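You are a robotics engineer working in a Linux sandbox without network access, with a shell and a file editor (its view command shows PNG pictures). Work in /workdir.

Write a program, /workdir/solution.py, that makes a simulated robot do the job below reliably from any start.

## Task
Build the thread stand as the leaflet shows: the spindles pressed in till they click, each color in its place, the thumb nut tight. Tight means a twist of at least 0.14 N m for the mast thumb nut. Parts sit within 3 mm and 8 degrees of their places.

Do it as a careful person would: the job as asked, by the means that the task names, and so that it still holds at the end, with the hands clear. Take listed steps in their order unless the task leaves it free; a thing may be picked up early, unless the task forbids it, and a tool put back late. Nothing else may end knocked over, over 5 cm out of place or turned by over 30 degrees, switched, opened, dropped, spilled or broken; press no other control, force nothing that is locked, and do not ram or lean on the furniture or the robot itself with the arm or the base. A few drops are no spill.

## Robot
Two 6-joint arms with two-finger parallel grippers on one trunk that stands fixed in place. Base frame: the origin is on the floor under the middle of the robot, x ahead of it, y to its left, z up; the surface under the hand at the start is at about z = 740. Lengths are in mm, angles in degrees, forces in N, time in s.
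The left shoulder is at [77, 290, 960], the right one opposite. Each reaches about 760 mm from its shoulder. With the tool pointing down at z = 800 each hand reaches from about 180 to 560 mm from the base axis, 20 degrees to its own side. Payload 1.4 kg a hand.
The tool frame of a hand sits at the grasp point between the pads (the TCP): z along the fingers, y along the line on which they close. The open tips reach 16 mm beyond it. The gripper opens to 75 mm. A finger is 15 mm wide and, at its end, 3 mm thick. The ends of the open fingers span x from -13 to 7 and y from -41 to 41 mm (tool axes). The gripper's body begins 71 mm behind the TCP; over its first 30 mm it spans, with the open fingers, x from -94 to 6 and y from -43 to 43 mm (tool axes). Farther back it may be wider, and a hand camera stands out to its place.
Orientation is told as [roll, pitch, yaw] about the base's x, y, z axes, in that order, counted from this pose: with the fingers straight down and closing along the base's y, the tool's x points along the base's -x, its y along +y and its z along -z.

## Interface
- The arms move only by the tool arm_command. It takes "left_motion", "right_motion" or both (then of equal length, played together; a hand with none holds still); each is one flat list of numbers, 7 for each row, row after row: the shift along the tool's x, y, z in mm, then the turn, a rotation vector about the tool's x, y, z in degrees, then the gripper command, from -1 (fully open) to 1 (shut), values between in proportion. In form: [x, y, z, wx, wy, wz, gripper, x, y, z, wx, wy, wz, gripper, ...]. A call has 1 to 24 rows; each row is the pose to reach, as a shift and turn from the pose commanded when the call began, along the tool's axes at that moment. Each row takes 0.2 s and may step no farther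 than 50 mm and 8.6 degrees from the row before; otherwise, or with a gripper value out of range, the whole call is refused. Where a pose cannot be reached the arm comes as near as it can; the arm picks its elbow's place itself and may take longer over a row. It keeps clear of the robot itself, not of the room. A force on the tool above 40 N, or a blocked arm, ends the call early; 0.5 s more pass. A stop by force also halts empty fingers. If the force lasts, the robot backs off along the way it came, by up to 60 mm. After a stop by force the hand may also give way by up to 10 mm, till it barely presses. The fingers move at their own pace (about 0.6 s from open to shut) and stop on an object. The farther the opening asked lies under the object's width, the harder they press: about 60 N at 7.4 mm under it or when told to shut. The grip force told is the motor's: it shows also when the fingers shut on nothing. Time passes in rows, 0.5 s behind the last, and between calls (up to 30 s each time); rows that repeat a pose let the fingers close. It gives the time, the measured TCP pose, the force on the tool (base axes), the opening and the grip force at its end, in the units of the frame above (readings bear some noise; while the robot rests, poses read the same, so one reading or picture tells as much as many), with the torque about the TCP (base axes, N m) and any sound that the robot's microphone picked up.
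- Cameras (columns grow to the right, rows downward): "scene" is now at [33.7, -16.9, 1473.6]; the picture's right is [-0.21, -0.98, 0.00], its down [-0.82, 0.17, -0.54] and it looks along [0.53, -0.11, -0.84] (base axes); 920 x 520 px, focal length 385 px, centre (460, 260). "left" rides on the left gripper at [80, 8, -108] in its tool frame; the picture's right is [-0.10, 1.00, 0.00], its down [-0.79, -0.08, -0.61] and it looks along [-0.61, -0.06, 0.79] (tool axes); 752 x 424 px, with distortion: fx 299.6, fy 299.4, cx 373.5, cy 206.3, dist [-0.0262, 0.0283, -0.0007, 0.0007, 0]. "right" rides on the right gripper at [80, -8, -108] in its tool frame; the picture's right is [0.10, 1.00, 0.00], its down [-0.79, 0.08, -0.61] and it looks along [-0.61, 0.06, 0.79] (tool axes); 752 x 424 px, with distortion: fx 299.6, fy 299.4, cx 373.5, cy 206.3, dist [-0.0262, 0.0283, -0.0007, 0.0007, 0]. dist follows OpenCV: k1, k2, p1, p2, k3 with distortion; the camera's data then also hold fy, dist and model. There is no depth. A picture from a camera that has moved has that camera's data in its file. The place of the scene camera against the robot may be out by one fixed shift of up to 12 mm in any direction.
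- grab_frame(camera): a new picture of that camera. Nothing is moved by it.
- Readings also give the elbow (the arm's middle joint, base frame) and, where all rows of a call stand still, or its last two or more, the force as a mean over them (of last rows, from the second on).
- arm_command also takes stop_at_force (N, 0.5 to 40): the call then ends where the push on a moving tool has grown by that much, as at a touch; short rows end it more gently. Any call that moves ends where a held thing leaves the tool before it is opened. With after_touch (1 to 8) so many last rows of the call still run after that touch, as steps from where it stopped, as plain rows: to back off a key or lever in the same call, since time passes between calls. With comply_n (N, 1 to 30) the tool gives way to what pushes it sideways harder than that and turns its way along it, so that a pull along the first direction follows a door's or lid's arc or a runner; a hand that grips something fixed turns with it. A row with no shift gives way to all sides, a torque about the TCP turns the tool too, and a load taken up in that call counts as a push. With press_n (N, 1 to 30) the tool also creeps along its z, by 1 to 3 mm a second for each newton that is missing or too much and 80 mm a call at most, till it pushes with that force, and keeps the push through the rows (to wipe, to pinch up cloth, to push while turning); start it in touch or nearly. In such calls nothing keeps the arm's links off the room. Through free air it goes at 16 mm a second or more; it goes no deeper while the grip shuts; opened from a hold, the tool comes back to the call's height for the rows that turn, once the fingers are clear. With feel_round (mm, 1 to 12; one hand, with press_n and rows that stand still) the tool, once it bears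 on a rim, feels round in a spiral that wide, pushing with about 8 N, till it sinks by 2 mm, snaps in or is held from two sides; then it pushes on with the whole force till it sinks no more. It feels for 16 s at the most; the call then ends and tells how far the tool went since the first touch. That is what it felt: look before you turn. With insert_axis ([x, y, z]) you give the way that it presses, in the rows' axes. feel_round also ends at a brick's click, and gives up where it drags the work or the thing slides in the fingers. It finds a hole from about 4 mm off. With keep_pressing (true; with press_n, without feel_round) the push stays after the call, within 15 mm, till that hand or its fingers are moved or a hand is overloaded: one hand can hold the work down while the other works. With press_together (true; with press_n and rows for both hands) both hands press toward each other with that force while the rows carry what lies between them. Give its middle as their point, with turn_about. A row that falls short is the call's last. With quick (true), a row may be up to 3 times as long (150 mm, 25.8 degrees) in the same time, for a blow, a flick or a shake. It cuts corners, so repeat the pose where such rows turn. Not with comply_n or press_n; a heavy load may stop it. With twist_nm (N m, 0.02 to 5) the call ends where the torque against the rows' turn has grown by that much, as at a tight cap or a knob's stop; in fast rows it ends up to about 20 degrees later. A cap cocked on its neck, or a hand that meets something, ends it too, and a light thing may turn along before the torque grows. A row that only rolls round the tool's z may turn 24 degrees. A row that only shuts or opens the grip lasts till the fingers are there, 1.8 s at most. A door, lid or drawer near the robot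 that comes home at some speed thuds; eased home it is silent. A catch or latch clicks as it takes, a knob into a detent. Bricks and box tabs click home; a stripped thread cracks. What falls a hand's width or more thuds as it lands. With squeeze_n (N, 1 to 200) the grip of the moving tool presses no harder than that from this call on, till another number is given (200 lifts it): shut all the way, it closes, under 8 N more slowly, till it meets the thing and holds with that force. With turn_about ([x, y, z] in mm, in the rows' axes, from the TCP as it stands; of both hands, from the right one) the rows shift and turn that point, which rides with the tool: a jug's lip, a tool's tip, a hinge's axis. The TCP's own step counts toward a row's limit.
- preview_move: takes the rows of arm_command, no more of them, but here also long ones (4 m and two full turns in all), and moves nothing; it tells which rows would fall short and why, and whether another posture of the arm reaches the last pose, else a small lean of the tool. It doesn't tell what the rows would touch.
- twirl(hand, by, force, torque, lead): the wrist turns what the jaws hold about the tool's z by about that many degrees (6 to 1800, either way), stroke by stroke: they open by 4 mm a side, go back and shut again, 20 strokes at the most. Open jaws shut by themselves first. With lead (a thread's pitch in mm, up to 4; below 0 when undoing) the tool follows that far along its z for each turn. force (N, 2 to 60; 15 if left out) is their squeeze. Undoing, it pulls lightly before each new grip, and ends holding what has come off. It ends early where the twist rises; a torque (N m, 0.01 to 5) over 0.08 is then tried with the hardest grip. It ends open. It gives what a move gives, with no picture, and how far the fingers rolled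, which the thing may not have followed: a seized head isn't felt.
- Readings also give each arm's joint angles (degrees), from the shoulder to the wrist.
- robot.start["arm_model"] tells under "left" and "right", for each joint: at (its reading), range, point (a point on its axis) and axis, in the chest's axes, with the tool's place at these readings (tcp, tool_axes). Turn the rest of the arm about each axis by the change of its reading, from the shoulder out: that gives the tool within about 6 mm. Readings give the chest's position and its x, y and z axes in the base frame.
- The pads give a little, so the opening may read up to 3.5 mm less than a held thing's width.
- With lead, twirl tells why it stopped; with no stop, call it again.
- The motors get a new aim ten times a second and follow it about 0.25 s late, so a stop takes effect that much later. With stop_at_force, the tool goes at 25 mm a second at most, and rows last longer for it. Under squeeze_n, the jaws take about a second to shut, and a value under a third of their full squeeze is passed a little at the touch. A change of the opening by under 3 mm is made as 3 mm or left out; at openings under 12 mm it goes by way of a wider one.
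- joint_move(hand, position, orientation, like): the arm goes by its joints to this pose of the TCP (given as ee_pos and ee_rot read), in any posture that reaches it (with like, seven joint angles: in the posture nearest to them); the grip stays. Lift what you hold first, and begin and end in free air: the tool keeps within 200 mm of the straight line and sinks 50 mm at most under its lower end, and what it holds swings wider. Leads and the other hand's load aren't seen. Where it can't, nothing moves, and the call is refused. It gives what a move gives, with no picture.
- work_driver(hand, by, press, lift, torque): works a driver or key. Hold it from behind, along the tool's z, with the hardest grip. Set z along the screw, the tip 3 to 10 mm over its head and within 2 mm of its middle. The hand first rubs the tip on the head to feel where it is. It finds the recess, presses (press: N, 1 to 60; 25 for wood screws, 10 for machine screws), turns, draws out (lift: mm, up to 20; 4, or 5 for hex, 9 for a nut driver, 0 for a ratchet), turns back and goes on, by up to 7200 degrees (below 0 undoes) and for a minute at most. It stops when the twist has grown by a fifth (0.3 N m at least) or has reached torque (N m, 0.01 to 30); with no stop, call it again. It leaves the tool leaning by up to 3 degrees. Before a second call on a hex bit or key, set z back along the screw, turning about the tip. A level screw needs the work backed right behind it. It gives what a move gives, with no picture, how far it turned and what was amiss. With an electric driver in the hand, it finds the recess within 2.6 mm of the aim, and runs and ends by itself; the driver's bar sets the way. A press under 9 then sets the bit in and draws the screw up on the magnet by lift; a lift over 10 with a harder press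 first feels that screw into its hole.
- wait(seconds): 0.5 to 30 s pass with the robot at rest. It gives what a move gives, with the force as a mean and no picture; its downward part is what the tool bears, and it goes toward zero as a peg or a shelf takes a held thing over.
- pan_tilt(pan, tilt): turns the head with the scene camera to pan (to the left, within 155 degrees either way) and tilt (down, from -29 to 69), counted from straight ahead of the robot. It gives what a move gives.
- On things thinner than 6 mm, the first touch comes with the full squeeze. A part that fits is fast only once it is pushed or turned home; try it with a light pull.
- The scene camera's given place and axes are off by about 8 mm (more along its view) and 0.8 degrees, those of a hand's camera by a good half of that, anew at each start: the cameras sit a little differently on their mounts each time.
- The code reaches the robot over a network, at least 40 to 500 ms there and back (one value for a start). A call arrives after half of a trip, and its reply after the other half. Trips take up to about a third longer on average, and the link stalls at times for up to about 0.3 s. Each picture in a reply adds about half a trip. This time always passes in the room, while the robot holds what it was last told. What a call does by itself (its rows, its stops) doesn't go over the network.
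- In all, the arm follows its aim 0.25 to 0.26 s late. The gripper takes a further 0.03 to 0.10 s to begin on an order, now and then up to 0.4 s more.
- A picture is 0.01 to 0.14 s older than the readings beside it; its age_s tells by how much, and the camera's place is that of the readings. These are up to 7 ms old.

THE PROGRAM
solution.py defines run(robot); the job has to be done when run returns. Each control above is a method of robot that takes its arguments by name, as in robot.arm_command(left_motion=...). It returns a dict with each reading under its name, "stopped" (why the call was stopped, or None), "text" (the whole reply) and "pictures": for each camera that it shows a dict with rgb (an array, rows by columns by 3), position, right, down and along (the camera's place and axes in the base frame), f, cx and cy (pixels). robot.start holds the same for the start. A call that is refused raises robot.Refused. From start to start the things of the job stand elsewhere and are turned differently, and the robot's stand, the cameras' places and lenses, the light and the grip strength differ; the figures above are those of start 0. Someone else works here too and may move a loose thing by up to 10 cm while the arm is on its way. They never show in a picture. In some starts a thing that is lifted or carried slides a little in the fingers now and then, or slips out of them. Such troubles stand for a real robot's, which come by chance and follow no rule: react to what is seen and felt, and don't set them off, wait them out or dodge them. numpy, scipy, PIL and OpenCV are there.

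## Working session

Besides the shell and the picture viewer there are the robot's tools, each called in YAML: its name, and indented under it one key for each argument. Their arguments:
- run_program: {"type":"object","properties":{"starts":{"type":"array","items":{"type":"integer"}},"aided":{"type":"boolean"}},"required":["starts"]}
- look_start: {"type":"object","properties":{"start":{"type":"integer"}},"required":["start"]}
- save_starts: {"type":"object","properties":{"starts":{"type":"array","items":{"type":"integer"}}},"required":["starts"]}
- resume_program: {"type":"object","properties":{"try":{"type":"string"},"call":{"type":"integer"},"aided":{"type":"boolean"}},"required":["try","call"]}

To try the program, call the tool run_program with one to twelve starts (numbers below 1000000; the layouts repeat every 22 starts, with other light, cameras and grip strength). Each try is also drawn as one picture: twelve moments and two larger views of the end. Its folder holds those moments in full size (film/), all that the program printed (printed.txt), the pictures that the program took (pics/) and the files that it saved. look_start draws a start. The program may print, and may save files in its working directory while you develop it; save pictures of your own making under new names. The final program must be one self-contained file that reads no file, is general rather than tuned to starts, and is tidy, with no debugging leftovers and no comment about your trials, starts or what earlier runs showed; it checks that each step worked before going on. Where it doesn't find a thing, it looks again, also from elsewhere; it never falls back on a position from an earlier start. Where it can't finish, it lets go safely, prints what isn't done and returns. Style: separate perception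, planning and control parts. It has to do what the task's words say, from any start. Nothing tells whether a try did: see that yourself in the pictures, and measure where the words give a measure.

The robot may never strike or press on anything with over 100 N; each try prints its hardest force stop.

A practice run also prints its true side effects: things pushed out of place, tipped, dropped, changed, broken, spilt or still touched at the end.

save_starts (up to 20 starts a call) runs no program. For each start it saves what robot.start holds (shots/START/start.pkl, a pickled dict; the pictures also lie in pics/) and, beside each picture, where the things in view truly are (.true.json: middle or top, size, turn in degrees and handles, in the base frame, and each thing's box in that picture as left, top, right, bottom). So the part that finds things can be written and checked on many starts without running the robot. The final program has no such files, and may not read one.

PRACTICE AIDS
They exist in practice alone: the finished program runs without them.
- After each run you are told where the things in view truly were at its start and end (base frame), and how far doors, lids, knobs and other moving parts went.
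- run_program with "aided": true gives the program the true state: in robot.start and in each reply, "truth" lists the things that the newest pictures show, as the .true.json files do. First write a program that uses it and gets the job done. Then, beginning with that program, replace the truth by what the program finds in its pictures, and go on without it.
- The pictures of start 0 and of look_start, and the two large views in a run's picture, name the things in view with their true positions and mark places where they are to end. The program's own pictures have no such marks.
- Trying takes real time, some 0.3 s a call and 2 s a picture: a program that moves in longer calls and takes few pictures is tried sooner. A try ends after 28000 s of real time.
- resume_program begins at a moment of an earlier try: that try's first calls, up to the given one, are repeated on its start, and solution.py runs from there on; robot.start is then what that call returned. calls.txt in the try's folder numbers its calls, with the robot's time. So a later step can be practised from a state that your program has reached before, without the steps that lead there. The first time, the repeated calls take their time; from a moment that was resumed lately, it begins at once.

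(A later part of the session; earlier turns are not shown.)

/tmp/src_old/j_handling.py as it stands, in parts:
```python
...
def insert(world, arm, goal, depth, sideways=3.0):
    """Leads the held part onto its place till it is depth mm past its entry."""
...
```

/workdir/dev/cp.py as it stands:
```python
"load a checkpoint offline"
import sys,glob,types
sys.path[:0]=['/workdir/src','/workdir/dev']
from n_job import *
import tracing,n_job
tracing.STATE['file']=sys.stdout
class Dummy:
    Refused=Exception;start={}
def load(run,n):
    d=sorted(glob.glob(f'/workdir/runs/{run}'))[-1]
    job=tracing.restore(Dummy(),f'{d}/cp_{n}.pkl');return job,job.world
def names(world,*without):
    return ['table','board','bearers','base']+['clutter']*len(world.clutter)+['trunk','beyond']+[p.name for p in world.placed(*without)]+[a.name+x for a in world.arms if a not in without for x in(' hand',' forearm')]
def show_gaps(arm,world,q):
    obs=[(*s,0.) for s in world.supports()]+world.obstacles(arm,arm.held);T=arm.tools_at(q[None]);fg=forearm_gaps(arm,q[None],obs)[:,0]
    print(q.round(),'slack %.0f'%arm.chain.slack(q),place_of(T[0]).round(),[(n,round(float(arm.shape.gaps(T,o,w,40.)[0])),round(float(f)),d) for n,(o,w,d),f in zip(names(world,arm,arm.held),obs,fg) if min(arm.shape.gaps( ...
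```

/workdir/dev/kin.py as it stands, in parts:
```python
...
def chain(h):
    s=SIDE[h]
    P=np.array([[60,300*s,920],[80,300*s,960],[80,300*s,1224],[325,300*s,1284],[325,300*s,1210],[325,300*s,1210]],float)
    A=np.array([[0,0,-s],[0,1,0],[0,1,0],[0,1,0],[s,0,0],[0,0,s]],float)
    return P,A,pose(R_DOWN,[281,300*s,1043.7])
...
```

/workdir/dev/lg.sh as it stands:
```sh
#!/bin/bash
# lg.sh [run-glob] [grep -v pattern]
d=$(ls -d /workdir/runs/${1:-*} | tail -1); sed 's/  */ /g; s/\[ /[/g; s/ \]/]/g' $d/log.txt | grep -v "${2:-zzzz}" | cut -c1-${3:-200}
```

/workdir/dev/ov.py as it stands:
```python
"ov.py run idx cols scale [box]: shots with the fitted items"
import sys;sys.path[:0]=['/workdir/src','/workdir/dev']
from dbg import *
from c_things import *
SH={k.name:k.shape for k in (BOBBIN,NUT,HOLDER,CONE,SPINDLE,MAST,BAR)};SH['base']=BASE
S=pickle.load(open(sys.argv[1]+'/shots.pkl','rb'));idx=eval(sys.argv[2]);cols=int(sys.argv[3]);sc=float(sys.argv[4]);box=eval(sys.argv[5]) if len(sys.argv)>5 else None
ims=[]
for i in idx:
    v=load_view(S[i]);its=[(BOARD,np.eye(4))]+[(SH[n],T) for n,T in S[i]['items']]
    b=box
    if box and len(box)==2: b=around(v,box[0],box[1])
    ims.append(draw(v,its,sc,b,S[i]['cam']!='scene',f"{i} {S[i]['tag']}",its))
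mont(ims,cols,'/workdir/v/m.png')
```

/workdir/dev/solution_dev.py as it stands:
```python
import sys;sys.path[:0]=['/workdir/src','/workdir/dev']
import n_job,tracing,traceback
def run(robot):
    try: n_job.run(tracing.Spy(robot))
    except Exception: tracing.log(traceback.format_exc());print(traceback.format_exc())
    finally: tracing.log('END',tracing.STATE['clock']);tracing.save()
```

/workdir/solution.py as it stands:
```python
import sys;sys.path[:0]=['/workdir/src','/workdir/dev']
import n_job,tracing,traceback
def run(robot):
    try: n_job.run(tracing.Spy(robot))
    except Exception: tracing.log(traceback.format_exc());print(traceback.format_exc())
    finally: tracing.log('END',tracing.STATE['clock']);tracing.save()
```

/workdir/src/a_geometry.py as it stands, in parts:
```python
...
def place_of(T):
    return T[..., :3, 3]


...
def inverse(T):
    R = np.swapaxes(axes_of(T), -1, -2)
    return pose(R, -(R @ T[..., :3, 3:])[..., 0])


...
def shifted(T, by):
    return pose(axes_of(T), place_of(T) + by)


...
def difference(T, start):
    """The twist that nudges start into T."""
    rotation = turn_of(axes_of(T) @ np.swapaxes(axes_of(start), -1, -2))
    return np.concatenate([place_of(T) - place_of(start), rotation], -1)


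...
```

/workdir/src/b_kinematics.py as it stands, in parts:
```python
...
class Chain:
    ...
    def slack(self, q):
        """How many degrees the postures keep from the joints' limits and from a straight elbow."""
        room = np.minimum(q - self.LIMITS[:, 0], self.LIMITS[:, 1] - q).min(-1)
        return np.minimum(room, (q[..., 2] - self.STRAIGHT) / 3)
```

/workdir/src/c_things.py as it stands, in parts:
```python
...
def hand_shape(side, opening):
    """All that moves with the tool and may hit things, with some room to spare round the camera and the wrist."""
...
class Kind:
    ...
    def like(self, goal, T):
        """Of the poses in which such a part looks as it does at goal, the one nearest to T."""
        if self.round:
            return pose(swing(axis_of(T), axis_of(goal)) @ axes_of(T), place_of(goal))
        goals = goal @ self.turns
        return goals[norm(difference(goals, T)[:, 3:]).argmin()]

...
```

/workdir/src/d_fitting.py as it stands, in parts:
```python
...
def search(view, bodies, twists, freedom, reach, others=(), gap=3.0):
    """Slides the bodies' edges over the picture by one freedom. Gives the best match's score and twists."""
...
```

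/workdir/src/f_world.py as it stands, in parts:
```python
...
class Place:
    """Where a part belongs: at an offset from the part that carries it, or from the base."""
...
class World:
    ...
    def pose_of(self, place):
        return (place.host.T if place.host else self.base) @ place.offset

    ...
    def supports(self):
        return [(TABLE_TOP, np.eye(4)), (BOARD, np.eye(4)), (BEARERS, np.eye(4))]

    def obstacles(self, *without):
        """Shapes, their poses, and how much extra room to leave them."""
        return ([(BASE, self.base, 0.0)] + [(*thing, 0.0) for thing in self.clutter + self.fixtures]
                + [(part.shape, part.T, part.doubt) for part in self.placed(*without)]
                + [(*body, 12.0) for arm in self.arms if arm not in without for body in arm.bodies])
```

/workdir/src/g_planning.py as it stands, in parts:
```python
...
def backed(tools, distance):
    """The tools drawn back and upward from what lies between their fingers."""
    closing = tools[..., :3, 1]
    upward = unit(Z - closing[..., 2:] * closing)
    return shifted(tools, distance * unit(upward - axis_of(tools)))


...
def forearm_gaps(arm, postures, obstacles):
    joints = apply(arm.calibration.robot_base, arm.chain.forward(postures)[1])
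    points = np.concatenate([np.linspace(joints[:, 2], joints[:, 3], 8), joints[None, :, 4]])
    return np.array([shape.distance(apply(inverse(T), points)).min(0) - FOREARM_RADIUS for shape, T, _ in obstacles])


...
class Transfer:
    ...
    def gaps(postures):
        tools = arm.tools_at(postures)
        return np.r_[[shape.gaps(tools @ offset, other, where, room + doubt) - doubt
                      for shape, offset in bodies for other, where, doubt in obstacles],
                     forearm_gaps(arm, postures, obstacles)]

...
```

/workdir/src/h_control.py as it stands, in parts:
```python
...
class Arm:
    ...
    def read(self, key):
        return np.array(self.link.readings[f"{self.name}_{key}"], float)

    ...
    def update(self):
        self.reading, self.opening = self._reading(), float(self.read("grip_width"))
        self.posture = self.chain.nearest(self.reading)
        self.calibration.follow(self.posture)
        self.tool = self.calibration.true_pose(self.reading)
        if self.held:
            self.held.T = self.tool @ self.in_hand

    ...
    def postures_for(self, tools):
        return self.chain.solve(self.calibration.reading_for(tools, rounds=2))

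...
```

```bash
cd /workdir && cat > dev/build.py <<'EOF'
"joins src/ into one self-contained file: build.py [out]"
import sys,glob,re,ast
HEAD='''"""Builds the thread stand as its leaflet shows.

The file goes from geometry and models through perception and planning to control; the job itself comes last.
"""
'''
imports,bodies=set(),[]
for f in sorted(glob.glob('/workdir/src/*.py')):
    lines=[]
    for l in open(f).read().split('\n'):
        if re.match(r'(from|import) ',l):
            if not re.match(r'from ([a-z]_\w+|tracing) import',l): imports.add(l)
        elif not re.match(r'\s*trace\(',l): lines.append(l)
    bodies.append('\n'.join(lines).strip('\n'))
froms={}
for l in imports:
    if l.startswith('from'): m,n=re.match(r'from (\S+) import (.*)',l).groups();froms.setdefault(m,set()).update(n.split(', '))
every=sorted(l for l in imports if l.startswith('import'))+[f"from {m} import {', '.join(sorted(n))}" for m,n in sorted(froms.items())]
std=[l for l in every if not re.search('numpy|scipy|cv2',l)]
text=HEAD+'\n'+'\n'.join(std)+'\n\n'+'\n'.join(l for l in every if l not in std)+'\n\n'+'\n\n\n'.join(bodies)+'\n'
tree=ast.parse(text);names=[n.name for n in tree.body if isinstance(n,(ast.FunctionDef,ast.ClassDef))]
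assert len(names)==len(set(names)),[n for n in names if names.count(n)>1]
defs=[n.name for n in ast.walk(tree) if isinstance(n,(ast.FunctionDef,ast.ClassDef))]+re.findall(r'^([A-Z_]+) =',text,re.M)
print('unused:',[n for n in set(defs) if not n.startswith('__') and n!='run' and len(re.findall(r'\b'+n+r'\b',text))<2])
assert 'trace' not in text
open(sys.argv[1] if len(sys.argv)>1 else '/workdir/solution.py','w').write(text);print(text.count('\n'),'lines; longest',max(map(len,text.split('\n'))))
EOF
python3 dev/build.py /tmp/built.py && python3 -c "import sys;sys.path.insert(0,'/tmp');import built" && cp dev/solution_dev.py solution.py
```

```text
unused: []
2534 lines; longest 140
```

run_program:
  starts: [11,2,12,15,8,10]
  aided: true

```text
start 11: the program ran to its end; ended at 966 s after 507 calls; force stops 0; side effects: wj guide is still touched; picture: runs/024_start11/film.png
truly, at the start (base frame, mm): cone holder middle [566.0, 268.0, 765.0], turned 33.0 degrees; red thread cone middle [570.0, -309.0, 780.0], turned 59.0 degrees; cone holder middle [417.0, 263.0, 762.0], turned -17.0 degrees; yellow thread cone middle [507.0, -376.0, 769.0], turned -5.0 degrees; cone holder middle [473.0, 386.0, 765.0], turned 144.0 degrees; blue thread cone middle [474.0, -234.0, 780.0], turned 144.0 degrees; square mast middle [638.0, 214.0, 765.0], turned 44.0 degrees; guide bar middle [627.0, -170.0, 763.0], turned -90.0 degrees; wound bobbin middle [628.0, 55.0, 757.0], turned -90.0 degrees; spindle middle [473.0, 282.0, 797.0], turned -90.0 degrees; spindle middle [473.0, 240.0, 797.0], turned -90.0 degrees; spindle middle [473.0, 198.0, 797.0], turned -90.0 degrees; mast thumb nut middle [396.0, -28.0, 747.0], turned 95.0 degrees; thread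 stand base middle [505.0, 30.0, 771.0], turned -90.0 degrees; thread stand parts board middle [558.0, 30.0, 753.0], turned -90.0 degrees
truly, at the end (base frame, mm): red thread cone middle [477.0, 104.0, 807.0], turned 149.0 degrees; cone holder middle [478.0, -45.0, 788.0], turned -50.0 degrees; yellow thread cone middle [478.0, 29.0, 807.0], turned 35.0 degrees; blue thread cone middle [477.0, -46.0, 807.0], turned 173.0 degrees; square mast middle [543.0, 30.0, 866.0], turned 0.0 degrees; guide bar middle [624.0, -170.0, 781.0], turned -86.0 degrees; wound bobbin middle [543.0, -50.0, 779.0], turned -102.0 degrees; spindle middle [479.0, 105.0, 799.0], turned -120.0 degrees; spindle middle [479.0, 30.0, 799.0], turned -109.0 degrees; spindle middle [479.0, -45.0, 799.0], turned -119.0 degrees; mast thumb nut middle [396.0, -28.0, 747.0], turned 95.0 degrees; thread stand parts board middle [558.0, 30.0, 753.0], turned -90.0 degrees; thread stand base middle [504.0, 30.0, 771.0], turned -90.0 degrees; yellow t-shirt middle [660.0, -456.0, 768.0], its own corners (two of the hem, then the upper outer ends) [[597.0, -438.0, 742.0], [625.0, -525.0, 742.0], [656.0, -552.0, 741.0], [616.0, -374.0, 741.0]], the middle of its top edge [759.0, -477.0, 742.0], 20% lying open; jar sealer middle [365.0, 830.0, 970.0], turned 0.0 degrees
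truly, parts that move: jar sealer head slides from 0 (shut) to 36 (open) mm: 0.2 at the start, 0.2 to 0.2 on the way, 0.2 at the end
Stopped: the guide bar can't be put down. Not done: guide bar, thumb nut on, thumb nut tight.
The right hand couldn't be cleared: the guide bar can't be put down.

start 2: the program ran to its end; ended at 380 s after 171 calls; force stops 0; side effects: wj mast is still touched; picture: runs/024_start2/film.png
truly, at the start (base frame, mm): cone holder middle [472.0, 355.0, 765.0], turned -104.0 degrees; red thread cone middle [484.0, -203.0, 780.0], turned 100.0 degrees; yellow thread cone middle [483.0, -283.0, 780.0], turned 136.0 degrees; cone holder middle [702.0, 136.0, 754.0], turned -140.0 degrees; blue thread cone middle [351.0, 112.0, 769.0], turned 130.0 degrees; square mast middle [588.0, 215.0, 765.0], turned 44.0 degrees; guide bar middle [577.0, -170.0, 763.0], turned -90.0 degrees; wound bobbin middle [333.0, -46.0, 746.0], turned 22.0 degrees; spindle middle [423.0, 282.0, 797.0], turned -90.0 degrees; spindle middle [423.0, 240.0, 797.0], turned -90.0 degrees; spindle middle [423.0, 198.0, 797.0], turned -90.0 degrees; mast thumb nut middle [397.0, -180.0, 758.0], turned 94.0 degrees; thread stand base middle [455.0, 30.0, 771.0], turned -90.0 degrees; thread stand parts board middle [508.0, 30.0, 753.0], turned -90.0 degrees; yellow t-shirt middle [610.0, -456.0, 768.0], its own corners (two of the hem, then the upper outer ends) [[547.0, -438.0, 742.0], [575.0, -525.0, 742.0], [606.0, -552.0, 741.0], [566.0, -374.0, 741.0]], the middle of its top edge [709.0, -477.0, 742.0], 20% lying open
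truly, at the end (base frame, mm): red thread cone middle [484.0, -203.0, 780.0], turned 100.0 degrees; yellow thread cone middle [483.0, -283.0, 780.0], turned 136.0 degrees; cone holder middle [702.0, 136.0, 754.0], turned -140.0 degrees; blue thread cone middle [351.0, 112.0, 769.0], turned 130.0 degrees; square mast middle [489.0, 29.0, 896.0], turned 0.0 degrees; guide bar middle [577.0, -170.0, 763.0], turned -90.0 degrees; wound bobbin middle [493.0, -50.0, 779.0], turned -17.0 degrees; mast thumb nut middle [397.0, -180.0, 758.0], turned 94.0 degrees; thread stand base middle [455.0, 30.0, 771.0], turned -90.0 degrees; thread stand parts board middle [508.0, 30.0, 753.0], turned -90.0 degrees
truly, parts that move: jar sealer head slides from 0 (shut) to 36 (open) mm: 0.2 at the start, 0.2 to 0.2 on the way, 0.2 at the end
Stopped: the mast can't be put down. Not done: mast, spindles, cone holders, cones, guide bar, thumb nut on, thumb nut tight.
The left hand couldn't be cleared: the mast can't be put down.

start 12: the program ran to its end; ended at 528 s after 273 calls; force stops 0; side effects: none; picture: runs/024_start12/film.png
truly, at the start (base frame, mm): cone holder middle [566.0, 285.0, 765.0], turned -12.0 degrees; red thread cone middle [377.0, 120.0, 769.0], turned -10.0 degrees; cone holder middle [531.0, 463.0, 754.0], turned 47.0 degrees; yellow thread cone middle [611.0, -264.0, 780.0], turned 107.0 degrees; cone holder middle [391.0, 372.0, 754.0], turned -38.0 degrees; blue thread cone middle [538.0, -266.0, 780.0], turned -72.0 degrees; square mast middle [638.0, 265.0, 765.0], turned 46.0 degrees; guide bar middle [627.0, -120.0, 763.0], turned -90.0 degrees; wound bobbin middle [628.0, 105.0, 757.0], turned -90.0 degrees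; spindle middle [473.0, 332.0, 797.0], turned -90.0 degrees; spindle middle [473.0, 290.0, 797.0], turned -90.0 degrees; spindle middle [473.0, 248.0, 797.0], turned -90.0 degrees; mast thumb nut middle [430.0, -180.0, 758.0], turned -59.0 degrees; jar sealer head middle [320.0, 871.0, 1027.0], slid to 0.2 (shut 0.0, open 36.0); yellow t-shirt middle [660.0, -406.0, 768.0], its own corners (two of the hem, then the upper outer ends) [[597.0, -388.0, 742.0], [626.0, -475.0, 742.0], [656.0, -502.0, 741.0], [616.0, -324.0, 741.0]], the middle of its top edge [760.0, -427.0, 742.0], 20% lying open; jar sealer middle [365.0, 880.0, 970.0], turned 0.0 degrees
truly, at the end (base frame, mm): cone holder middle [566.0, 285.0, 765.0], turned -12.0 degrees; red thread cone middle [377.0, 120.0, 769.0], turned -10.0 degrees; cone holder middle [531.0, 463.0, 754.0], turned 47.0 degrees; yellow thread cone middle [611.0, -264.0, 780.0], turned 107.0 degrees; cone holder middle [391.0, 372.0, 754.0], turned -38.0 degrees; blue thread cone middle [538.0, -266.0, 780.0], turned -72.0 degrees; square mast middle [543.0, 80.0, 866.0], turned 1.0 degrees; guide bar middle [627.0, -120.0, 763.0], turned -90.0 degrees; wound bobbin middle [543.0, 0.0, 779.0], turned -91.0 degrees; spindle middle [500.0, 176.0, 773.0], turned -82.0 degrees; spindle middle [473.0, 290.0, 797.0], turned -90.0 degrees; spindle middle [473.0, 248.0, 797.0], turned -90.0 degrees; mast thumb nut middle [430.0, -180.0, 758.0], turned -59.0 degrees
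truly, parts that move: jar sealer head slides from 0 (shut) to 36 (open) mm: 0.2 at the start, 0.2 to 0.2 on the way, 0.2 at the end
Stopped: no hand can get at the spindle. Not done: spindles, cone holders, cones, guide bar, thumb nut on, thumb nut tight.

start 15: the program ran to its end; ended at 1768 s after 901 calls; force stops 0; side effects: none; picture: runs/024_start15/film.png
truly, at the start (base frame, mm): cone holder middle [682.0, 164.0, 765.0], turned -101.0 degrees; red thread cone middle [375.0, -219.0, 769.0], turned -3.0 degrees; cone holder middle [434.0, 201.0, 765.0], turned -65.0 degrees; cone holder middle [558.0, 277.0, 754.0], turned -163.0 degrees; blue thread cone middle [381.0, -317.0, 769.0], turned -16.0 degrees; square mast middle [638.0, 64.0, 765.0], turned 45.0 degrees; guide bar middle [627.0, -320.0, 763.0], turned -90.0 degrees; wound bobbin middle [370.0, -69.0, 746.0], turned -37.0 degrees; spindle middle [473.0, 132.0, 797.0], turned -90.0 degrees; spindle middle [473.0, 90.0, 797.0], turned -90.0 degrees; spindle middle [473.0, 48.0, 797.0], turned -90.0 degrees; mast thumb nut middle [465.0, -319.0, 758.0], turned -148.0 degrees; jar sealer middle [365.0, 680.0, 970.0], turned 0.0 degrees; jar sealer pump middle [435.0, 700.0, 996.0], slid to -0.0 (shut 0.0, open 40.0); thread stand base middle [504.0, -120.0, 771.0], turned -90.0 degrees; canning lid middle [580.0, 580.0, 951.0], turned -10.0 degrees
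truly, at the end (base frame, mm): cone holder middle [476.0, -195.0, 788.0], turned -142.0 degrees; red thread cone middle [477.0, -44.0, 807.0], turned 18.0 degrees; cone holder middle [477.0, -120.0, 788.0], turned -137.0 degrees; yellow thread cone middle [476.0, -121.0, 807.0], turned 10.0 degrees; cone holder middle [478.0, -44.0, 788.0], turned 157.0 degrees; blue thread cone middle [475.0, -195.0, 807.0], turned 3.0 degrees; square mast middle [539.0, -120.0, 866.0], turned -90.0 degrees; guide bar middle [507.0, -120.0, 952.0], turned -89.0 degrees; wound bobbin middle [541.0, -200.0, 779.0], turned -62.0 degrees; spindle middle [478.0, -45.0, 799.0], turned -123.0 degrees; spindle middle [477.0, -120.0, 799.0], turned -100.0 degrees; spindle middle [477.0, -195.0, 799.0], turned -122.0 degrees; mast thumb nut middle [517.0, -124.0, 960.0], turned -88.0 degrees; jar sealer middle [365.0, 680.0, 970.0], turned 0.0 degrees; canning lid middle [580.0, 580.0, 951.0], turned -10.0 degrees; new plum jam jar middle [580.0, 580.0, 896.0], turned -10.0 degrees
truly, parts that move: jar sealer pump slides from 0 (shut) to 40 (open) mm: -0 at the start, -0 to -0 on the way, -0 at the end; jar sealer head slides from 0 (shut) to 36 (open) mm: 0.2 at the start, 0.2 to 0.2 on the way, 0.2 at the end
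Stopped: the thumb nut doesn't show anywhere. Not done: thumb nut on, thumb nut tight.

start 8: the program ran to its end; ended at 1534 s after 739 calls; force stops 0; side effects: none; picture: runs/024_start8/film.png
truly, at the start (base frame, mm): cone holder middle [524.0, 312.0, 765.0], turned 128.0 degrees; red thread cone middle [444.0, -243.0, 780.0], turned -19.0 degrees; cone holder middle [516.0, 230.0, 765.0], turned -84.0 degrees; yellow thread cone middle [598.0, -253.0, 780.0], turned 37.0 degrees; cone holder middle [567.0, 416.0, 765.0], turned -47.0 degrees; blue thread cone middle [447.0, -315.0, 769.0], turned 99.0 degrees; square mast middle [588.0, 265.0, 765.0], turned 46.0 degrees; guide bar middle [577.0, -120.0, 763.0], turned -90.0 degrees; wound bobbin middle [603.0, -5.0, 757.0], turned -20.0 degrees; spindle middle [423.0, 332.0, 797.0], turned -90.0 degrees; spindle middle [423.0, 290.0, 797.0], turned -90.0 degrees; spindle middle [423.0, 248.0, 797.0], turned -90.0 degrees; mast thumb nut middle [394.0, -164.0, 758.0], turned -23.0 degrees; thread stand base middle [455.0, 80.0, 771.0], turned -90.0 degrees; thread stand parts board middle [508.0, 80.0, 753.0], turned -90.0 degrees
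truly, at the end (base frame, mm): cone holder middle [426.0, 80.0, 788.0], turned 89.0 degrees; red thread cone middle [425.0, 154.0, 807.0], turned 21.0 degrees; cone holder middle [426.0, 5.0, 788.0], turned -122.0 degrees; yellow thread cone middle [426.0, 79.0, 807.0], turned 50.0 degrees; cone holder middle [425.0, 155.0, 788.0], turned -93.0 degrees; blue thread cone middle [425.0, 4.0, 807.0], turned -156.0 degrees; square mast middle [490.0, 81.0, 866.0], turned -2.0 degrees; guide bar middle [459.0, 82.0, 955.0], turned -92.0 degrees; wound bobbin middle [490.0, 1.0, 779.0], turned 10.0 degrees; mast thumb nut middle [490.0, 81.0, 966.0], turned -104.0 degrees
truly, parts that move: jar sealer head slides from 0 (shut) to 36 (open) mm: 0.2 at the start, 0.2 to 0.2 on the way, 0.2 at the end
The thread stand is built.

start 10: the program ran to its end; ended at 2079 s after 957 calls; force stops 0; side effects: none; picture: runs/024_start10/film.png
truly, at the start (base frame, mm): cone holder middle [637.0, 333.0, 765.0], turned -169.0 degrees; red thread cone middle [499.0, -212.0, 780.0], turned -126.0 degrees; cone holder middle [492.0, 296.0, 765.0], turned 168.0 degrees; yellow thread cone middle [509.0, -437.0, 759.0], turned -2.0 degrees; cone holder middle [403.0, 292.0, 754.0], turned 158.0 degrees; blue thread cone middle [619.0, -345.0, 780.0], turned 5.0 degrees; square mast middle [638.0, 165.0, 765.0], turned 46.0 degrees; guide bar middle [627.0, -220.0, 763.0], turned -90.0 degrees; wound bobbin middle [381.0, -22.0, 746.0], turned -94.0 degrees; spindle middle [473.0, 232.0, 797.0], turned -90.0 degrees; spindle middle [473.0, 190.0, 797.0], turned -90.0 degrees; spindle middle [473.0, 148.0, 797.0], turned -90.0 degrees; mast thumb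 nut middle [532.0, -275.0, 758.0], turned 98.0 degrees; jar sealer middle [365.0, 780.0, 970.0], turned 0.0 degrees; canning lid middle [580.0, 680.0, 951.0], turned -10.0 degrees; new plum jam jar middle [580.0, 680.0, 896.0], turned -10.0 degrees
truly, at the end (base frame, mm): cone holder middle [450.0, 42.0, 788.0], turned 145.0 degrees; red thread cone middle [449.0, 42.0, 807.0], turned -83.0 degrees; cone holder middle [453.0, -32.0, 788.0], turned 145.0 degrees; yellow thread cone middle [452.0, -33.0, 807.0], turned 155.0 degrees; cone holder middle [460.0, -107.0, 788.0], turned 123.0 degrees; blue thread cone middle [568.0, -348.0, 780.0], turned 6.0 degrees; square mast middle [518.0, -28.0, 866.0], turned 4.0 degrees; guide bar middle [627.0, -220.0, 763.0], turned -90.0 degrees; wound bobbin middle [524.0, -107.0, 779.0], turned -123.0 degrees; spindle middle [449.0, 43.0, 799.0], turned -116.0 degrees; spindle middle [454.0, -32.0, 799.0], turned -107.0 degrees; spindle middle [459.0, -107.0, 799.0], turned -116.0 degrees; mast thumb nut middle [532.0, -275.0, 758.0], turned 98.0 degrees; jar sealer middle [365.0, 780.0, 970.0], turned 0.0 degrees; canning lid middle [580.0, 680.0, 951.0], turned -10.0 degrees
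truly, parts that move: jar sealer head slides from 0 (shut) to 36 (open) mm: 0.2 at the start, 0.2 to 0.2 on the way, 0.2 at the end; jar sealer pump slides from 0 (shut) to 40 (open) mm: -0 at the start, -0 to -0 on the way, -0 at the end
Stopped: the yellow cone doesn't show anywhere. Not done: cones, guide bar, thumb nut on, thumb nut tight.
```

```bash
cd /workdir && for s in 11 2 12 15 8 10; do echo "== $s"; dev/lg.sh "024_start$s" "zzz" 110 | grep "MISHAP" | cut -d' ' -f1,3- | awk '{k=$0; sub(/^#[0-9]* /,"",k); if(k!=p) print; p=k}' | head -12; done; dev/lg.sh "024_start8" "zzz" 110 | grep STEP | awk '{printf "%s %s | ", $3,$(NF-4)}'
```

```text
== 11
#501 the guide bar lies badly in the hand @ carry_over < line_up < put_in < install
#503 the guide bar can't be put down @ put_aside < recover
#504 the guide bar lies badly in the hand @ carry_over < line_up < put_in < install
#505 the guide bar can't be put down @ put_aside < recover
#506 the guide bar lies badly in the hand @ carry_over < line_up < put_in < install
#507 the guide bar can't be put down @ put_aside < recover
== 2
#162 the mast doesn't go in @ put_in < install
#164 the mast lies badly in the hand @ carry_over < line_up < put_in < install
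#165 the mast can't be put down @ put_aside < recover
#166 the mast lies badly in the hand @ carry_over < line_up < put_in < install
#167 the mast can't be put down @ put_aside < recover
#168 the mast lies badly in the hand @ carry_over < line_up < put_in < install
#169 the mast can't be put down @ put_aside < recover
== 12
#159 the spindle slipped out of the left hand @ check_hold < play < must_play < follow < travel < carry
#217 no hand can get at the spindle @ make_room < fetch < install
== 15
#58 the bobbin isn't where it was @ take < fetch < install
#577 the thumb nut doesn't sit in its place @ install
#629 the thumb nut doesn't show anywhere @ search_for < make_sure_of < fetch < install
== 8
#450 the right arm was stopped: stopped in row 10 (right hand): the held thing left the tool; the comma
#453 the blue cone slipped out of the right hand @ check_hold < play < must_play < follow < travel < ca
#526 the guide bar sticks on its way in @ put_in < install
#561 the guide bar can't be put down @ put_aside < recover
== 10
#440 the yellow cone doesn't sit in its place @ install
#523 the yellow cone doesn't show anywhere @ search_for < make_sure_of < fetch < install
ready 93.6 | bobbin 144.3 | mast 210.2 | spindle 329.7 | spindle 388.2 | spindle 448.7 | cone 513.1 | cone 572.1 | cone 635.3 | red 703.9 | yellow 772.2 | blue 875.7 | guide 1051.2 | thumb 1111.2 | run 1445.2 | 
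```

```bash
cd /workdir && dev/lg.sh "024_start8" "look\|fit " 170 | sed -n '/STEP guide bar/,$p' | head -70
```

```text
#580 STEP guide bar clock 1051.2 real 1746 cpu 85
#580 PLAN thumb nut [-60. -244. 8.] right final=True cost 0.8 az30 tilt45 lean0 hold az0 tilt45 lean0 to [36. 0. 215.]
#593 closed thumb nut w 26.9 g 22.3 off [0. 0.2 -0.7 -0.1 -0.1 0.2]
#600 line_up thumb nut miss [-2.5 3.7 -12. 3.6 -2.5 0.] True
#604 line_up thumb nut miss [-0.9 -2.2 0.1 -2.3 1.9 0.] True
#609 line_up thumb nut miss [0.1 0.7 -1.6 0.5 0.4 -0.] True
#611 bear off[-2.4 -3.14 0.67 -1.77 0.93 -0.23] push[-0. -0. -1.4] F[1.4 1.6 3.5] w26.9
#612 slid off[-2.77 -2.27 0.43 -1.82 0.87 -0.2] push[-0. -0.2 -1.5] F[2.2 1.3 2.6] w26.9
#617 seated thumb nut [0.24 -0.03 0.59 -0.27 -0.12 -0.] 0.6262976717369174 0.6198366293506581 [0.2 -0.01 0.58 -0.11 0.04 -0.01]
#617 STEP thumb nut clock 1111.2 real 1836 cpu 89
#622 gap 6.25 skew 0.2 bar[4.5 1. 204.] y-89.0 t0 nut[35.5 1. 222.] y7.0 t0 base[-3.5 1. 20.] y-90.0 t0
#624 gap 6.36 skew -0.0 bar[4.5 1. 204.] y-89.0 t0 nut[35.5 1. 222.] y7.0 t0 base[-3.5 1. 20.] y-90.0 t0
#626 gap 6.41 skew 0.1 bar[4.5 1. 204.] y-89.0 t0 nut[35.5 1. 222.] y7.0 t0 base[-3.5 1. 20.] y-90.0 t0
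#628 stroke 20 False turned -111 dz -0.8 M [-0.03 -0.01 0.01] w 26.3
#631 stroke 20 False turned -111 dz -1.1 M [0.06 -0.02 0.03] w 26.9
#634 stroke 20 False turned -111 dz 0.4 M [-0.01 -0.02 0.01] w 26.9
#637 stroke 20 False turned -111 dz 0.2 M [-0.03 0. 0.04] w 26.6
#639 gap 5.04 skew -2.2 bar[5.5 2. 204.] y-92.0 t0 nut[35.5 1. 220.] y-74.0 t0 base[-3.5 1. 20.] y-90.0 t0
#643 stroke 20 False turned -111 dz -1.9 M [0.01 0.03 0.04] w 26.9
#646 stroke 20 False turned -111 dz -0.2 M [-0.03 0.03 0.04] w 26.9
#650 stroke 20 False turned -111 dz -1.5 M [0.02 -0.02 0.05] w 26.6
#654 stroke 20 False turned -111 dz -1.6 M [0.03 0. 0.03] w 26.6
#656 gap 3.88 skew -2.6 bar[4.5 2. 204.] y-93.0 t0 nut[35.5 1. 219.] y-156.0 t0 base[-3.5 1. 20.] y-90.0 t0
#660 stroke 20 False turned -111 dz -2.0 M [0. -0.04 0.05] w 27.2
#663 stroke 20 False turned -111 dz -0.3 M [0.09 0.07 0.04] w 26.6
#667 stroke 20 False turned -111 dz 0.5 M [-0.03 -0.02 0.05] w 26.6
#670 stroke 20 False turned -111 dz -0.4 M [0.1 0. 0.04] w 27.2
#672 gap 2.55 skew -2.9 bar[4.5 2. 204.] y-93.0 t0 nut[35.5 1. 218.] y122.0 t0 base[-3.5 1. 20.] y-90.0 t0
#675 stroke 20 False turned -111 dz -1.0 M [0.03 -0.03 0.02] w 26.6
#678 stroke 20 False turned -111 dz 0.2 M [-0.04 -0.06 0.06] w 26.6
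#682 stroke 20 False turned -111 dz -0.5 M [-0.05 -0.01 0.06] w 26.9
#684 gap 1.60 skew -2.7 bar[4.5 2. 204.] y-93.0 t0 nut[35.5 1. 217.] y151.0 t0 base[-3.5 1. 20.] y-90.0 t0
#687 stroke 20 False turned -111 dz -1.2 M [0.03 -0.05 0.04] w 26.9
#689 gap 1.31 skew -2.5 bar[4.5 2. 204.] y-93.0 t0 nut[35.5 1. 217.] y40.0 t0 base[-3.5 1. 20.] y-90.0 t0
#691 stroke 20 False turned -111 dz 0.3 M [-0.02 0.01 0.04] w 26.6
#693 gap 0.99 skew -3.3 bar[4.5 3. 204.] y-94.0 t0 nut[35.5 1. 216.] y-70.0 t0 base[-3.5 1. 20.] y-90.0 t0
#705 bar 0.6306865637704454
#708 gap 0.81 skew 0.2 bar[4.5 1. 204.] y-90.0 t0 nut[35.5 1. 216.] y-69.0 t0 base[-3.5 1. 20.] y-90.0 t0
#710 gap 0.92 skew 0.3 bar[4.5 1. 204.] y-90.0 t0 nut[35.5 1. 216.] y-69.0 t0 base[-3.5 1. 20.] y-90.0 t0
#711 STEP run down clock 1445.2 real 2587 cpu 92
#713 stroke 20 False turned -111 dz -0.9 M [0. -0.04 0.04] w 26.9
#715 gap 0.54 skew -0.8 bar[4.5 1. 204.] y-91.0 t0 nut[35.5 1. 216.] y-179.0 t0 base[-3.5 1. 20.] y-90.0 t0
#718 stroke 20 False turned -111 dz -1.4 M [-0.01 -0.04 0.07] w 26.9
#720 gap 0.29 skew -0.1 bar[4.5 1. 204.] y-91.0 t0 nut[35.5 1. 216.] y70.0 t0 base[-3.5 1. 20.] y-90.0 t0
#722 stroke 20 False turned -111 dz -0.2 M [-0.02 -0.03 0.02] w 26.6
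#724 gap 0.02 skew 0.4 bar[4.5 1. 204.] y-91.0 t0 nut[35.5 1. 216.] y-40.0 t0 base[-3.5 1. 20.] y-90.0 t0
#726 ! arm_command stopped in row 14 (left hand): the torque grew by the amount asked; the commanded pose is now the measured one
#727 stroke 20 True turned -53 dz -0.0 M [0.03 0.01 -0.01] w 26.9
#729 gap 0.03 skew 1.1 bar[4.5 1. 204.] y-90.0 t0 nut[35.5 1. 215.] y-91.0 t0 base[-3.5 1. 20.] y-90.0 t0
#730 stroke 32 False turned -24 dz -0.2 M [0.04 -0.03 0.25] w 26.3
#732 gap 0.01 skew -0.1 bar[4.5 1. 204.] y-91.0 t0 nut[35.5 1. 215.] y-103.0 t0 base[-3.5 1. 20.] y-90.0 t0
#733 ! arm_command stopped in row 8 (left hand): the torque grew by the amount asked; the commanded pose is now the measured one
#734 stroke 32 True turned -2 dz 1.3 M [0.05 -0.01 0.06] w 26.6
#736 gap 0.14 skew -0.7 bar[4.5 2. 204.] y-92.0 t0 nut[35.5 1. 215.] y-104.0 t0 base[-3.5 1. 20.] y-90.0 t0
#739 END 1534.3
```

```bash
cd /workdir && dev/lg.sh "024_start2" "look" 170 | sed -n '/STEP bobbin/,/MISHAP/p' | head -70
```

```text
#81 STEP bobbin clock 180.3 real 206 cpu 26
#81 PLAN mast [134. 184. 14.] left final=True cost 3.9 az60 tilt23 lean12 hold az0 tilt70 lean0 to [39. 0. 10.]
#87 fit mast [24] 0.58/144 [0.5 1.5 -0. 0. -0. -0.] err[0.5 1. -0.] tilt 90.0/90 base [0. 0.1 0.]
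#89 fit mast [25] 0.58/117 [0.4 0. -0. 0. -0.1 0.2] err[0.8 1. -0.] tilt 90.0/90 base [0.1 0.1 0.]
#93 closed mast w 11.4 g 56.0 off [-0.4 1.5 -0.7 0.5 0.2 0.1]
#95 fit mast [26] 0.67/52 [-0.3 -0. 0.3 0.9 -0.6 0.2] err[1.3 1.5 -2.] tilt 91.2/90 base [0.1 0.1 0.1]
#102 fit mast [27, 28] 0.58/52 0.57/147 [-0.4 -0.3 0.2 -0.1 0. -1.1] err[0.9 2.7 0.3] tilt 1.0/0 base [0.1 0.1 0.]
#102 line_up mast miss [2. -4.3 -2.3 -1. 0.1 2.1] False
#108 fit mast [29, 30] 0.58/52 0.67/159 [0.4 -0.4 0. 0. -0. -0.2] err[2.2 3. 1.] tilt 0.5/1 base [0.1 0.2 0.]
#108 line_up mast miss [-1.6 0.1 -2. 0.5 0.2 -1.] True
#115 bear off[-0.41 -1.59 29.86 -0.1 0.12 -0.03] push[0.5 0.1 -1.7] F[-0.5 -0.1 1.9] w11.4
#116 bear off[-0.38 -0.68 29.36 -0.26 0.19 -0.45] push[0.5 0. -1.7] F[0. -0.8 2.] w11.4
#117 bear off[-0.37 -0.52 29.34 -0.04 0.16 -0.39] push[0.6 0.2 -1.7] F[-1.3 0.5 2.4] w11.4
#118 bear off[-0.87 0.72 28.83 -0. 0.4 -0.31] push[0.9 -0.1 -1.9] F[-0.3 0.2 2.5] w11.4
#119 bear off[2.31 0.17 29.85 -0.19 0.12 -0.3] push[0.1 0. -1.6] F[0.3 0.5 0.2] w11.4
#120 bear off[-0.71 1.44 28.74 0.05 0.31 -0.18] push[0.3 0. -1.6] F[-0.1 0.4 3.2] w11.4
#121 bear off[1.01 -0.82 29.68 -0.14 0.01 -0.04] push[0.2 0. -1.6] F[-0.5 0.9 1.8] w11.4
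#122 bear off[-0.34 0.33 29.03 -0.01 0.2 -0.26] push[0.4 0.1 -1.7] F[-0.4 0.1 2.] w11.4
#123 bear off[-0.25 0.37 29.01 0.01 0.18 -0.16] push[0.1 0. -1.6] F[-0.7 0.8 1.] w11.4
#124 bear off[0.63 0.12 29.36 -0.06 0.26 -0.17] push[0.6 -0. -1.8] F[0.2 -0.1 3.3] w11.4
#125 bear off[-1.5 0.32 28.92 0.04 0.21 -0.16] push[0.7 -0. -1.8] F[1.7 -0.8 2.6] w11.4
#126 bear off[1.71 -1.45 30.04 -0.07 0.22 -0.18] push[0.2 0.1 -1.6] F[-0.5 -0.4 2.8] w11.4
#127 bear off[-1.97 1.37 28.39 0.02 0.42 -0.17] push[0.7 0. -1.7] F[-0.1 0.2 3.7] w11.4
#128 bear off[1.69 -1. 29.84 0.01 0.13 -0.21] push[0. 0.1 -1.5] F[-0.3 1.1 2.6] w11.4
#129 bear off[0.29 0.61 28.99 0.17 0.12 -0.53] push[-0.1 0.3 -1.5] F[1. -1.4 0.8] w11.4
#134 fit mast [31, 32] 0.57/52 0.57/167 [-0.9 -0.1 -0.3 0.1 0.3 -1.1] err[0.7 2.6 0.3] tilt 1.5/1 base [0.3 0.1 0.]
#134 line_up mast miss [4.8 -3.1 7.7 -0.9 -1.2 1.8] False
#140 fit mast [33, 34] 0.56/52 0.64/160 [0.4 -0.3 0.6 0.2 0.3 -0.6] err[1.9 3.2 1.4] tilt 0.1/0 base [0.3 0.2 0.]
#140 line_up mast miss [-1.8 -0.1 -0.4 -0.1 0.1 -0.3] True
#147 bear off[-1.03 -1.08 30.48 -0.17 0.05 -0.44] push[-0.1 0.1 -1.5] F[-0.1 -0.2 2.7] w11.4
#148 bear off[-0.39 -1.31 30.47 -0.3 0.05 -0.67] push[-0.3 0.2 -1.4] F[-0.5 0. 2.5] w11.4
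#149 bear off[-1.42 0.07 29.98 -0.11 0.32 -0.7] push[0.5 0. -1.7] F[-0.3 -0.1 1.4] w11.4
#150 bear off[0.64 -0.33 30.6 -0.27 0.06 -0.69] push[0.1 0.1 -1.6] F[-1.1 -0.3 2.8] w11.4
#151 bear off[1.36 -0.3 31.04 -0.41 0.13 -0.46] push[-0.2 0.1 -1.5] F[-0.1 1. 0.7] w11.4
#152 bear off[-1.04 2.43 29.54 -0.05 0.36 -0.61] push[-0. -0.1 -1.6] F[-0.9 -1.2 1.8] w11.4
#153 bear off[0.94 -1.38 30.46 -0.37 0.13 -0.62] push[-0.3 0.1 -1.4] F[0.5 -1.8 2.2] w11.4
#154 bear off[0.01 -0.26 29.81 -0.45 0.09 -0.61] push[-0.1 0.2 -1.4] F[0.3 0.6 2.7] w11.4
#155 bear off[0. 0.45 29.61 -0.3 -0.03 -0.42] push[-0.5 0.2 -1.2] F[-0.1 -0.1 0.9] w11.4
#156 bear off[0.5 -0.48 30.54 -0.43 0.16 -0.41] push[0.3 0.2 -1.7] F[0.1 0.4 0.6] w11.4
#157 bear off[-1.3 1.95 29.48 0. 0.15 -0.68] push[-0. 0. -1.5] F[-0.2 0.7 1.6] w11.4
#158 bear off[2.99 -1.65 30.9 -0.35 -0.07 -0.56] push[-1.2 0.3 -1.] F[-1.6 -0.3 3.8] w11.4
#159 bear off[-2.19 1.63 29.28 -0.31 0.23 -0.5] push[-0.3 0.1 -1.4] F[-0.3 0.2 2.8] w11.4
#160 bear off[1.01 -0.79 30.59 -0.21 0.03 -0.54] push[-0.5 0.1 -1.3] F[-0.4 0.3 1.9] w11.4
#161 bear off[0.59 0.94 30.03 -0.18 0. -0.58] push[-0.9 0.3 -1.1] F[0.2 -1.1 2.2] w11.4
#162 MISHAP the mast doesn't go in @ put_in < install
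```

```bash
cd /workdir && export OMP_NUM_THREADS=1 OPENBLAS_NUM_THREADS=1 && dev/lg.sh "024_start2" zzz 170 | sed -n '/#95/,/#108/p' | grep look; python3 dev/ov.py runs/024_start2 "[27,28,29,30]" 4 2.6 "((38.5,0,55),70)"
```

```text
#95 look 26 l sup 0.75/102 0.76/53 ign 1 tw [-0.3 0.3 -1.1 0.1 0.1 0.]
#98 lookout r cost 3.3 az 81 tilt 45 [22. -119. 182.] legs 1
#101 look 27 l sup 0.07/9 ign 3 tw [-2.1 -0.3 -4.5 0.7 0.5 -0.2]
#102 look 28 r sup 0.62/269 0.79/252 ign 1 tw [-0.1 -0.6 0.8 -0.1 -0.1 -0.]
#104 lookout r cost 5.8 az 51 tilt 75 [-67. -135. 104.] legs 2
#107 look 29 l sup ign 3 tw [0. 0. 0. 0. 0. 0.]
#108 look 30 r sup 0.67/178 0.71/307 0.45/92 ign 0 tw [-1.2 -1. -1.8 -0.3 0.5 0.1]
```

View /workdir/v/m.png

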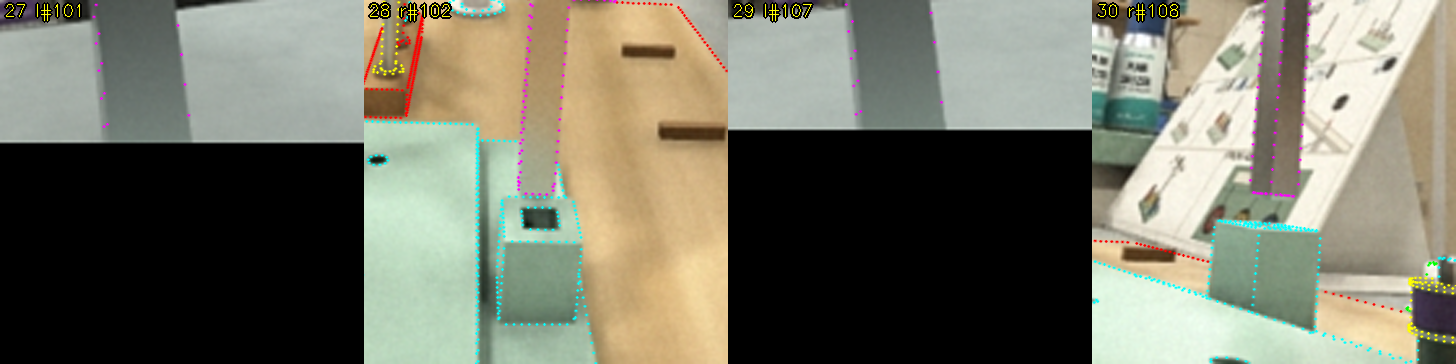

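```bash
cd /workdir && export OMP_NUM_THREADS=1 OPENBLAS_NUM_THREADS=1 && cat >> dev/cp.py <<'EOF'
def why(arm,world,part,T,tool,opening,rise):
    hand=hand_shape(arm.side,opening);wo=[part,*world.arms];obs=[(*s,0) for s in world.supports()]+world.obstacles(*wo)
    for n,st in (('at',tool),('back',backed(tool,50)),('up',shifted(tool,rise*Z)),('back20',backed(tool,20))):
        q=arm.postures_for(st[None]);print(n,q[0].round(),'slack %.1f'%arm.chain.slack(q)[0],'self %.1f'%hand.gaps(st[None],part.shape,T,9.)[0],'fore %.0f'%forearm_gaps(arm,q,obs).min(),[(k,round(float(g),1)) for k,(o,w,d) in zip(names(world,*wo),obs) if (g:=hand.gaps(st[None],o,w,9.)[0])<9])
EOF
cat > /tmp/a.py <<'EOF'
import sys,time;sys.path.insert(0,'/workdir/dev')
from cp import *
job,w=load('024_start2',164);a=w.arms[0];p=a.held;g=p.kind.like(w.pose_of(Place(MAST_SEAT)),p.T)
print(difference(a.in_hand,a.as_gripped),place_of(p.T),a.release_opening);why(a,w,p,g,g@inverse(a.in_hand),a.release_opening,47)
job,w=load('024_start11',501);a=w.arms[1];p=a.held;g=w.parts[0].T@at(0,0,191)
print(difference(a.in_hand,a.as_gripped),place_of(p.T),a.release_opening,difference(w.parts[0].T,np.eye(4)));why(a,w,p,g,g@inverse(a.in_hand),a.release_opening,37)
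EOF
python3 /tmp/a.py;  dev/lg.sh "024_start11" "look" 170 | sed -n '/STEP blue/,/MISHAP/p'
```

```text
[-0.46 -0.16 -0.28  0.47  0.29  0.34] [35.36  3.82 40.6 ] 30.0
at [ -4.  65.  61. -19.  79.  -6.] slack 15.8 self 8.5 fore 60 [('clutter', -52.9)]
back [ -4.  54.  73. -20.  78.  -6.] slack 19.8 self 9.0 fore 98 [('clutter', -44.0)]
up [ -4.  61.  59. -12.  79.  -6.] slack 15.1 self 8.5 fore 73 [('clutter', -40.5)]
back20 [ -4.  61.  67. -20.  78.  -6.] slack 17.6 self 8.5 fore 75 [('clutter', -48.1)]
[ 1.09  1.54 -2.23 -3.09 -0.15 -2.61] [ 147.06 -199.12   26.18] 18.0 [38.19  0.12 10.   -0.   -0.    0.02]
at [ 45.  48.  48.  53. 133.  48.] slack 11.5 self -0.7 fore 79 [('mast', 4.3)]
back [ 47.  49.  35.  67. 134.  50.] slack 7.0 self 9.0 fore 95 []
up [ 45.  52.  33.  65. 133.  48.] slack 6.2 self 9.0 fore 106 []
back20 [ 46.  48.  44.  58. 133.  49.] slack 10.1 self 9.0 fore 95 []
#486 STEP blue cone clock 928.8 real 1373 cpu 73
#486 PLAN guide bar [122. -200. 12.] right final=True cost 3.1 az-14 tilt50 lean0 hold az-14 tilt50 lean0 to [38. -0. 201.]
#493 fit guide bar [117] 0.68/258 [0.6 -0.2 0.1 0. -0.1 0.2] err[0.5 -0.2 0.1] tilt 0.1/0 base [-0.3 0.1 0.]
#495 fit guide bar [118] 0.70/236 [-0.2 -0.1 -0.1 -0. 0. -0.] err[0.2 -0.3 0.] tilt 0.0/0 base [-0.3 0.1 0.]
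#499 closed guide bar w 3.1 g 53.0 off [1.7 0.7 1.7 0.1 -0.3 0.2]
#501 fit guide bar [119] 0.64/203 [-1.4 0.1 0.6 0. -0.1 4.] err[-2.9 -1.4 0.7] tilt 1.0/1 base [-0.3 0.1 0.]
#501 MISHAP the guide bar lies badly in the hand @ carry_over < line_up < put_in < install
```

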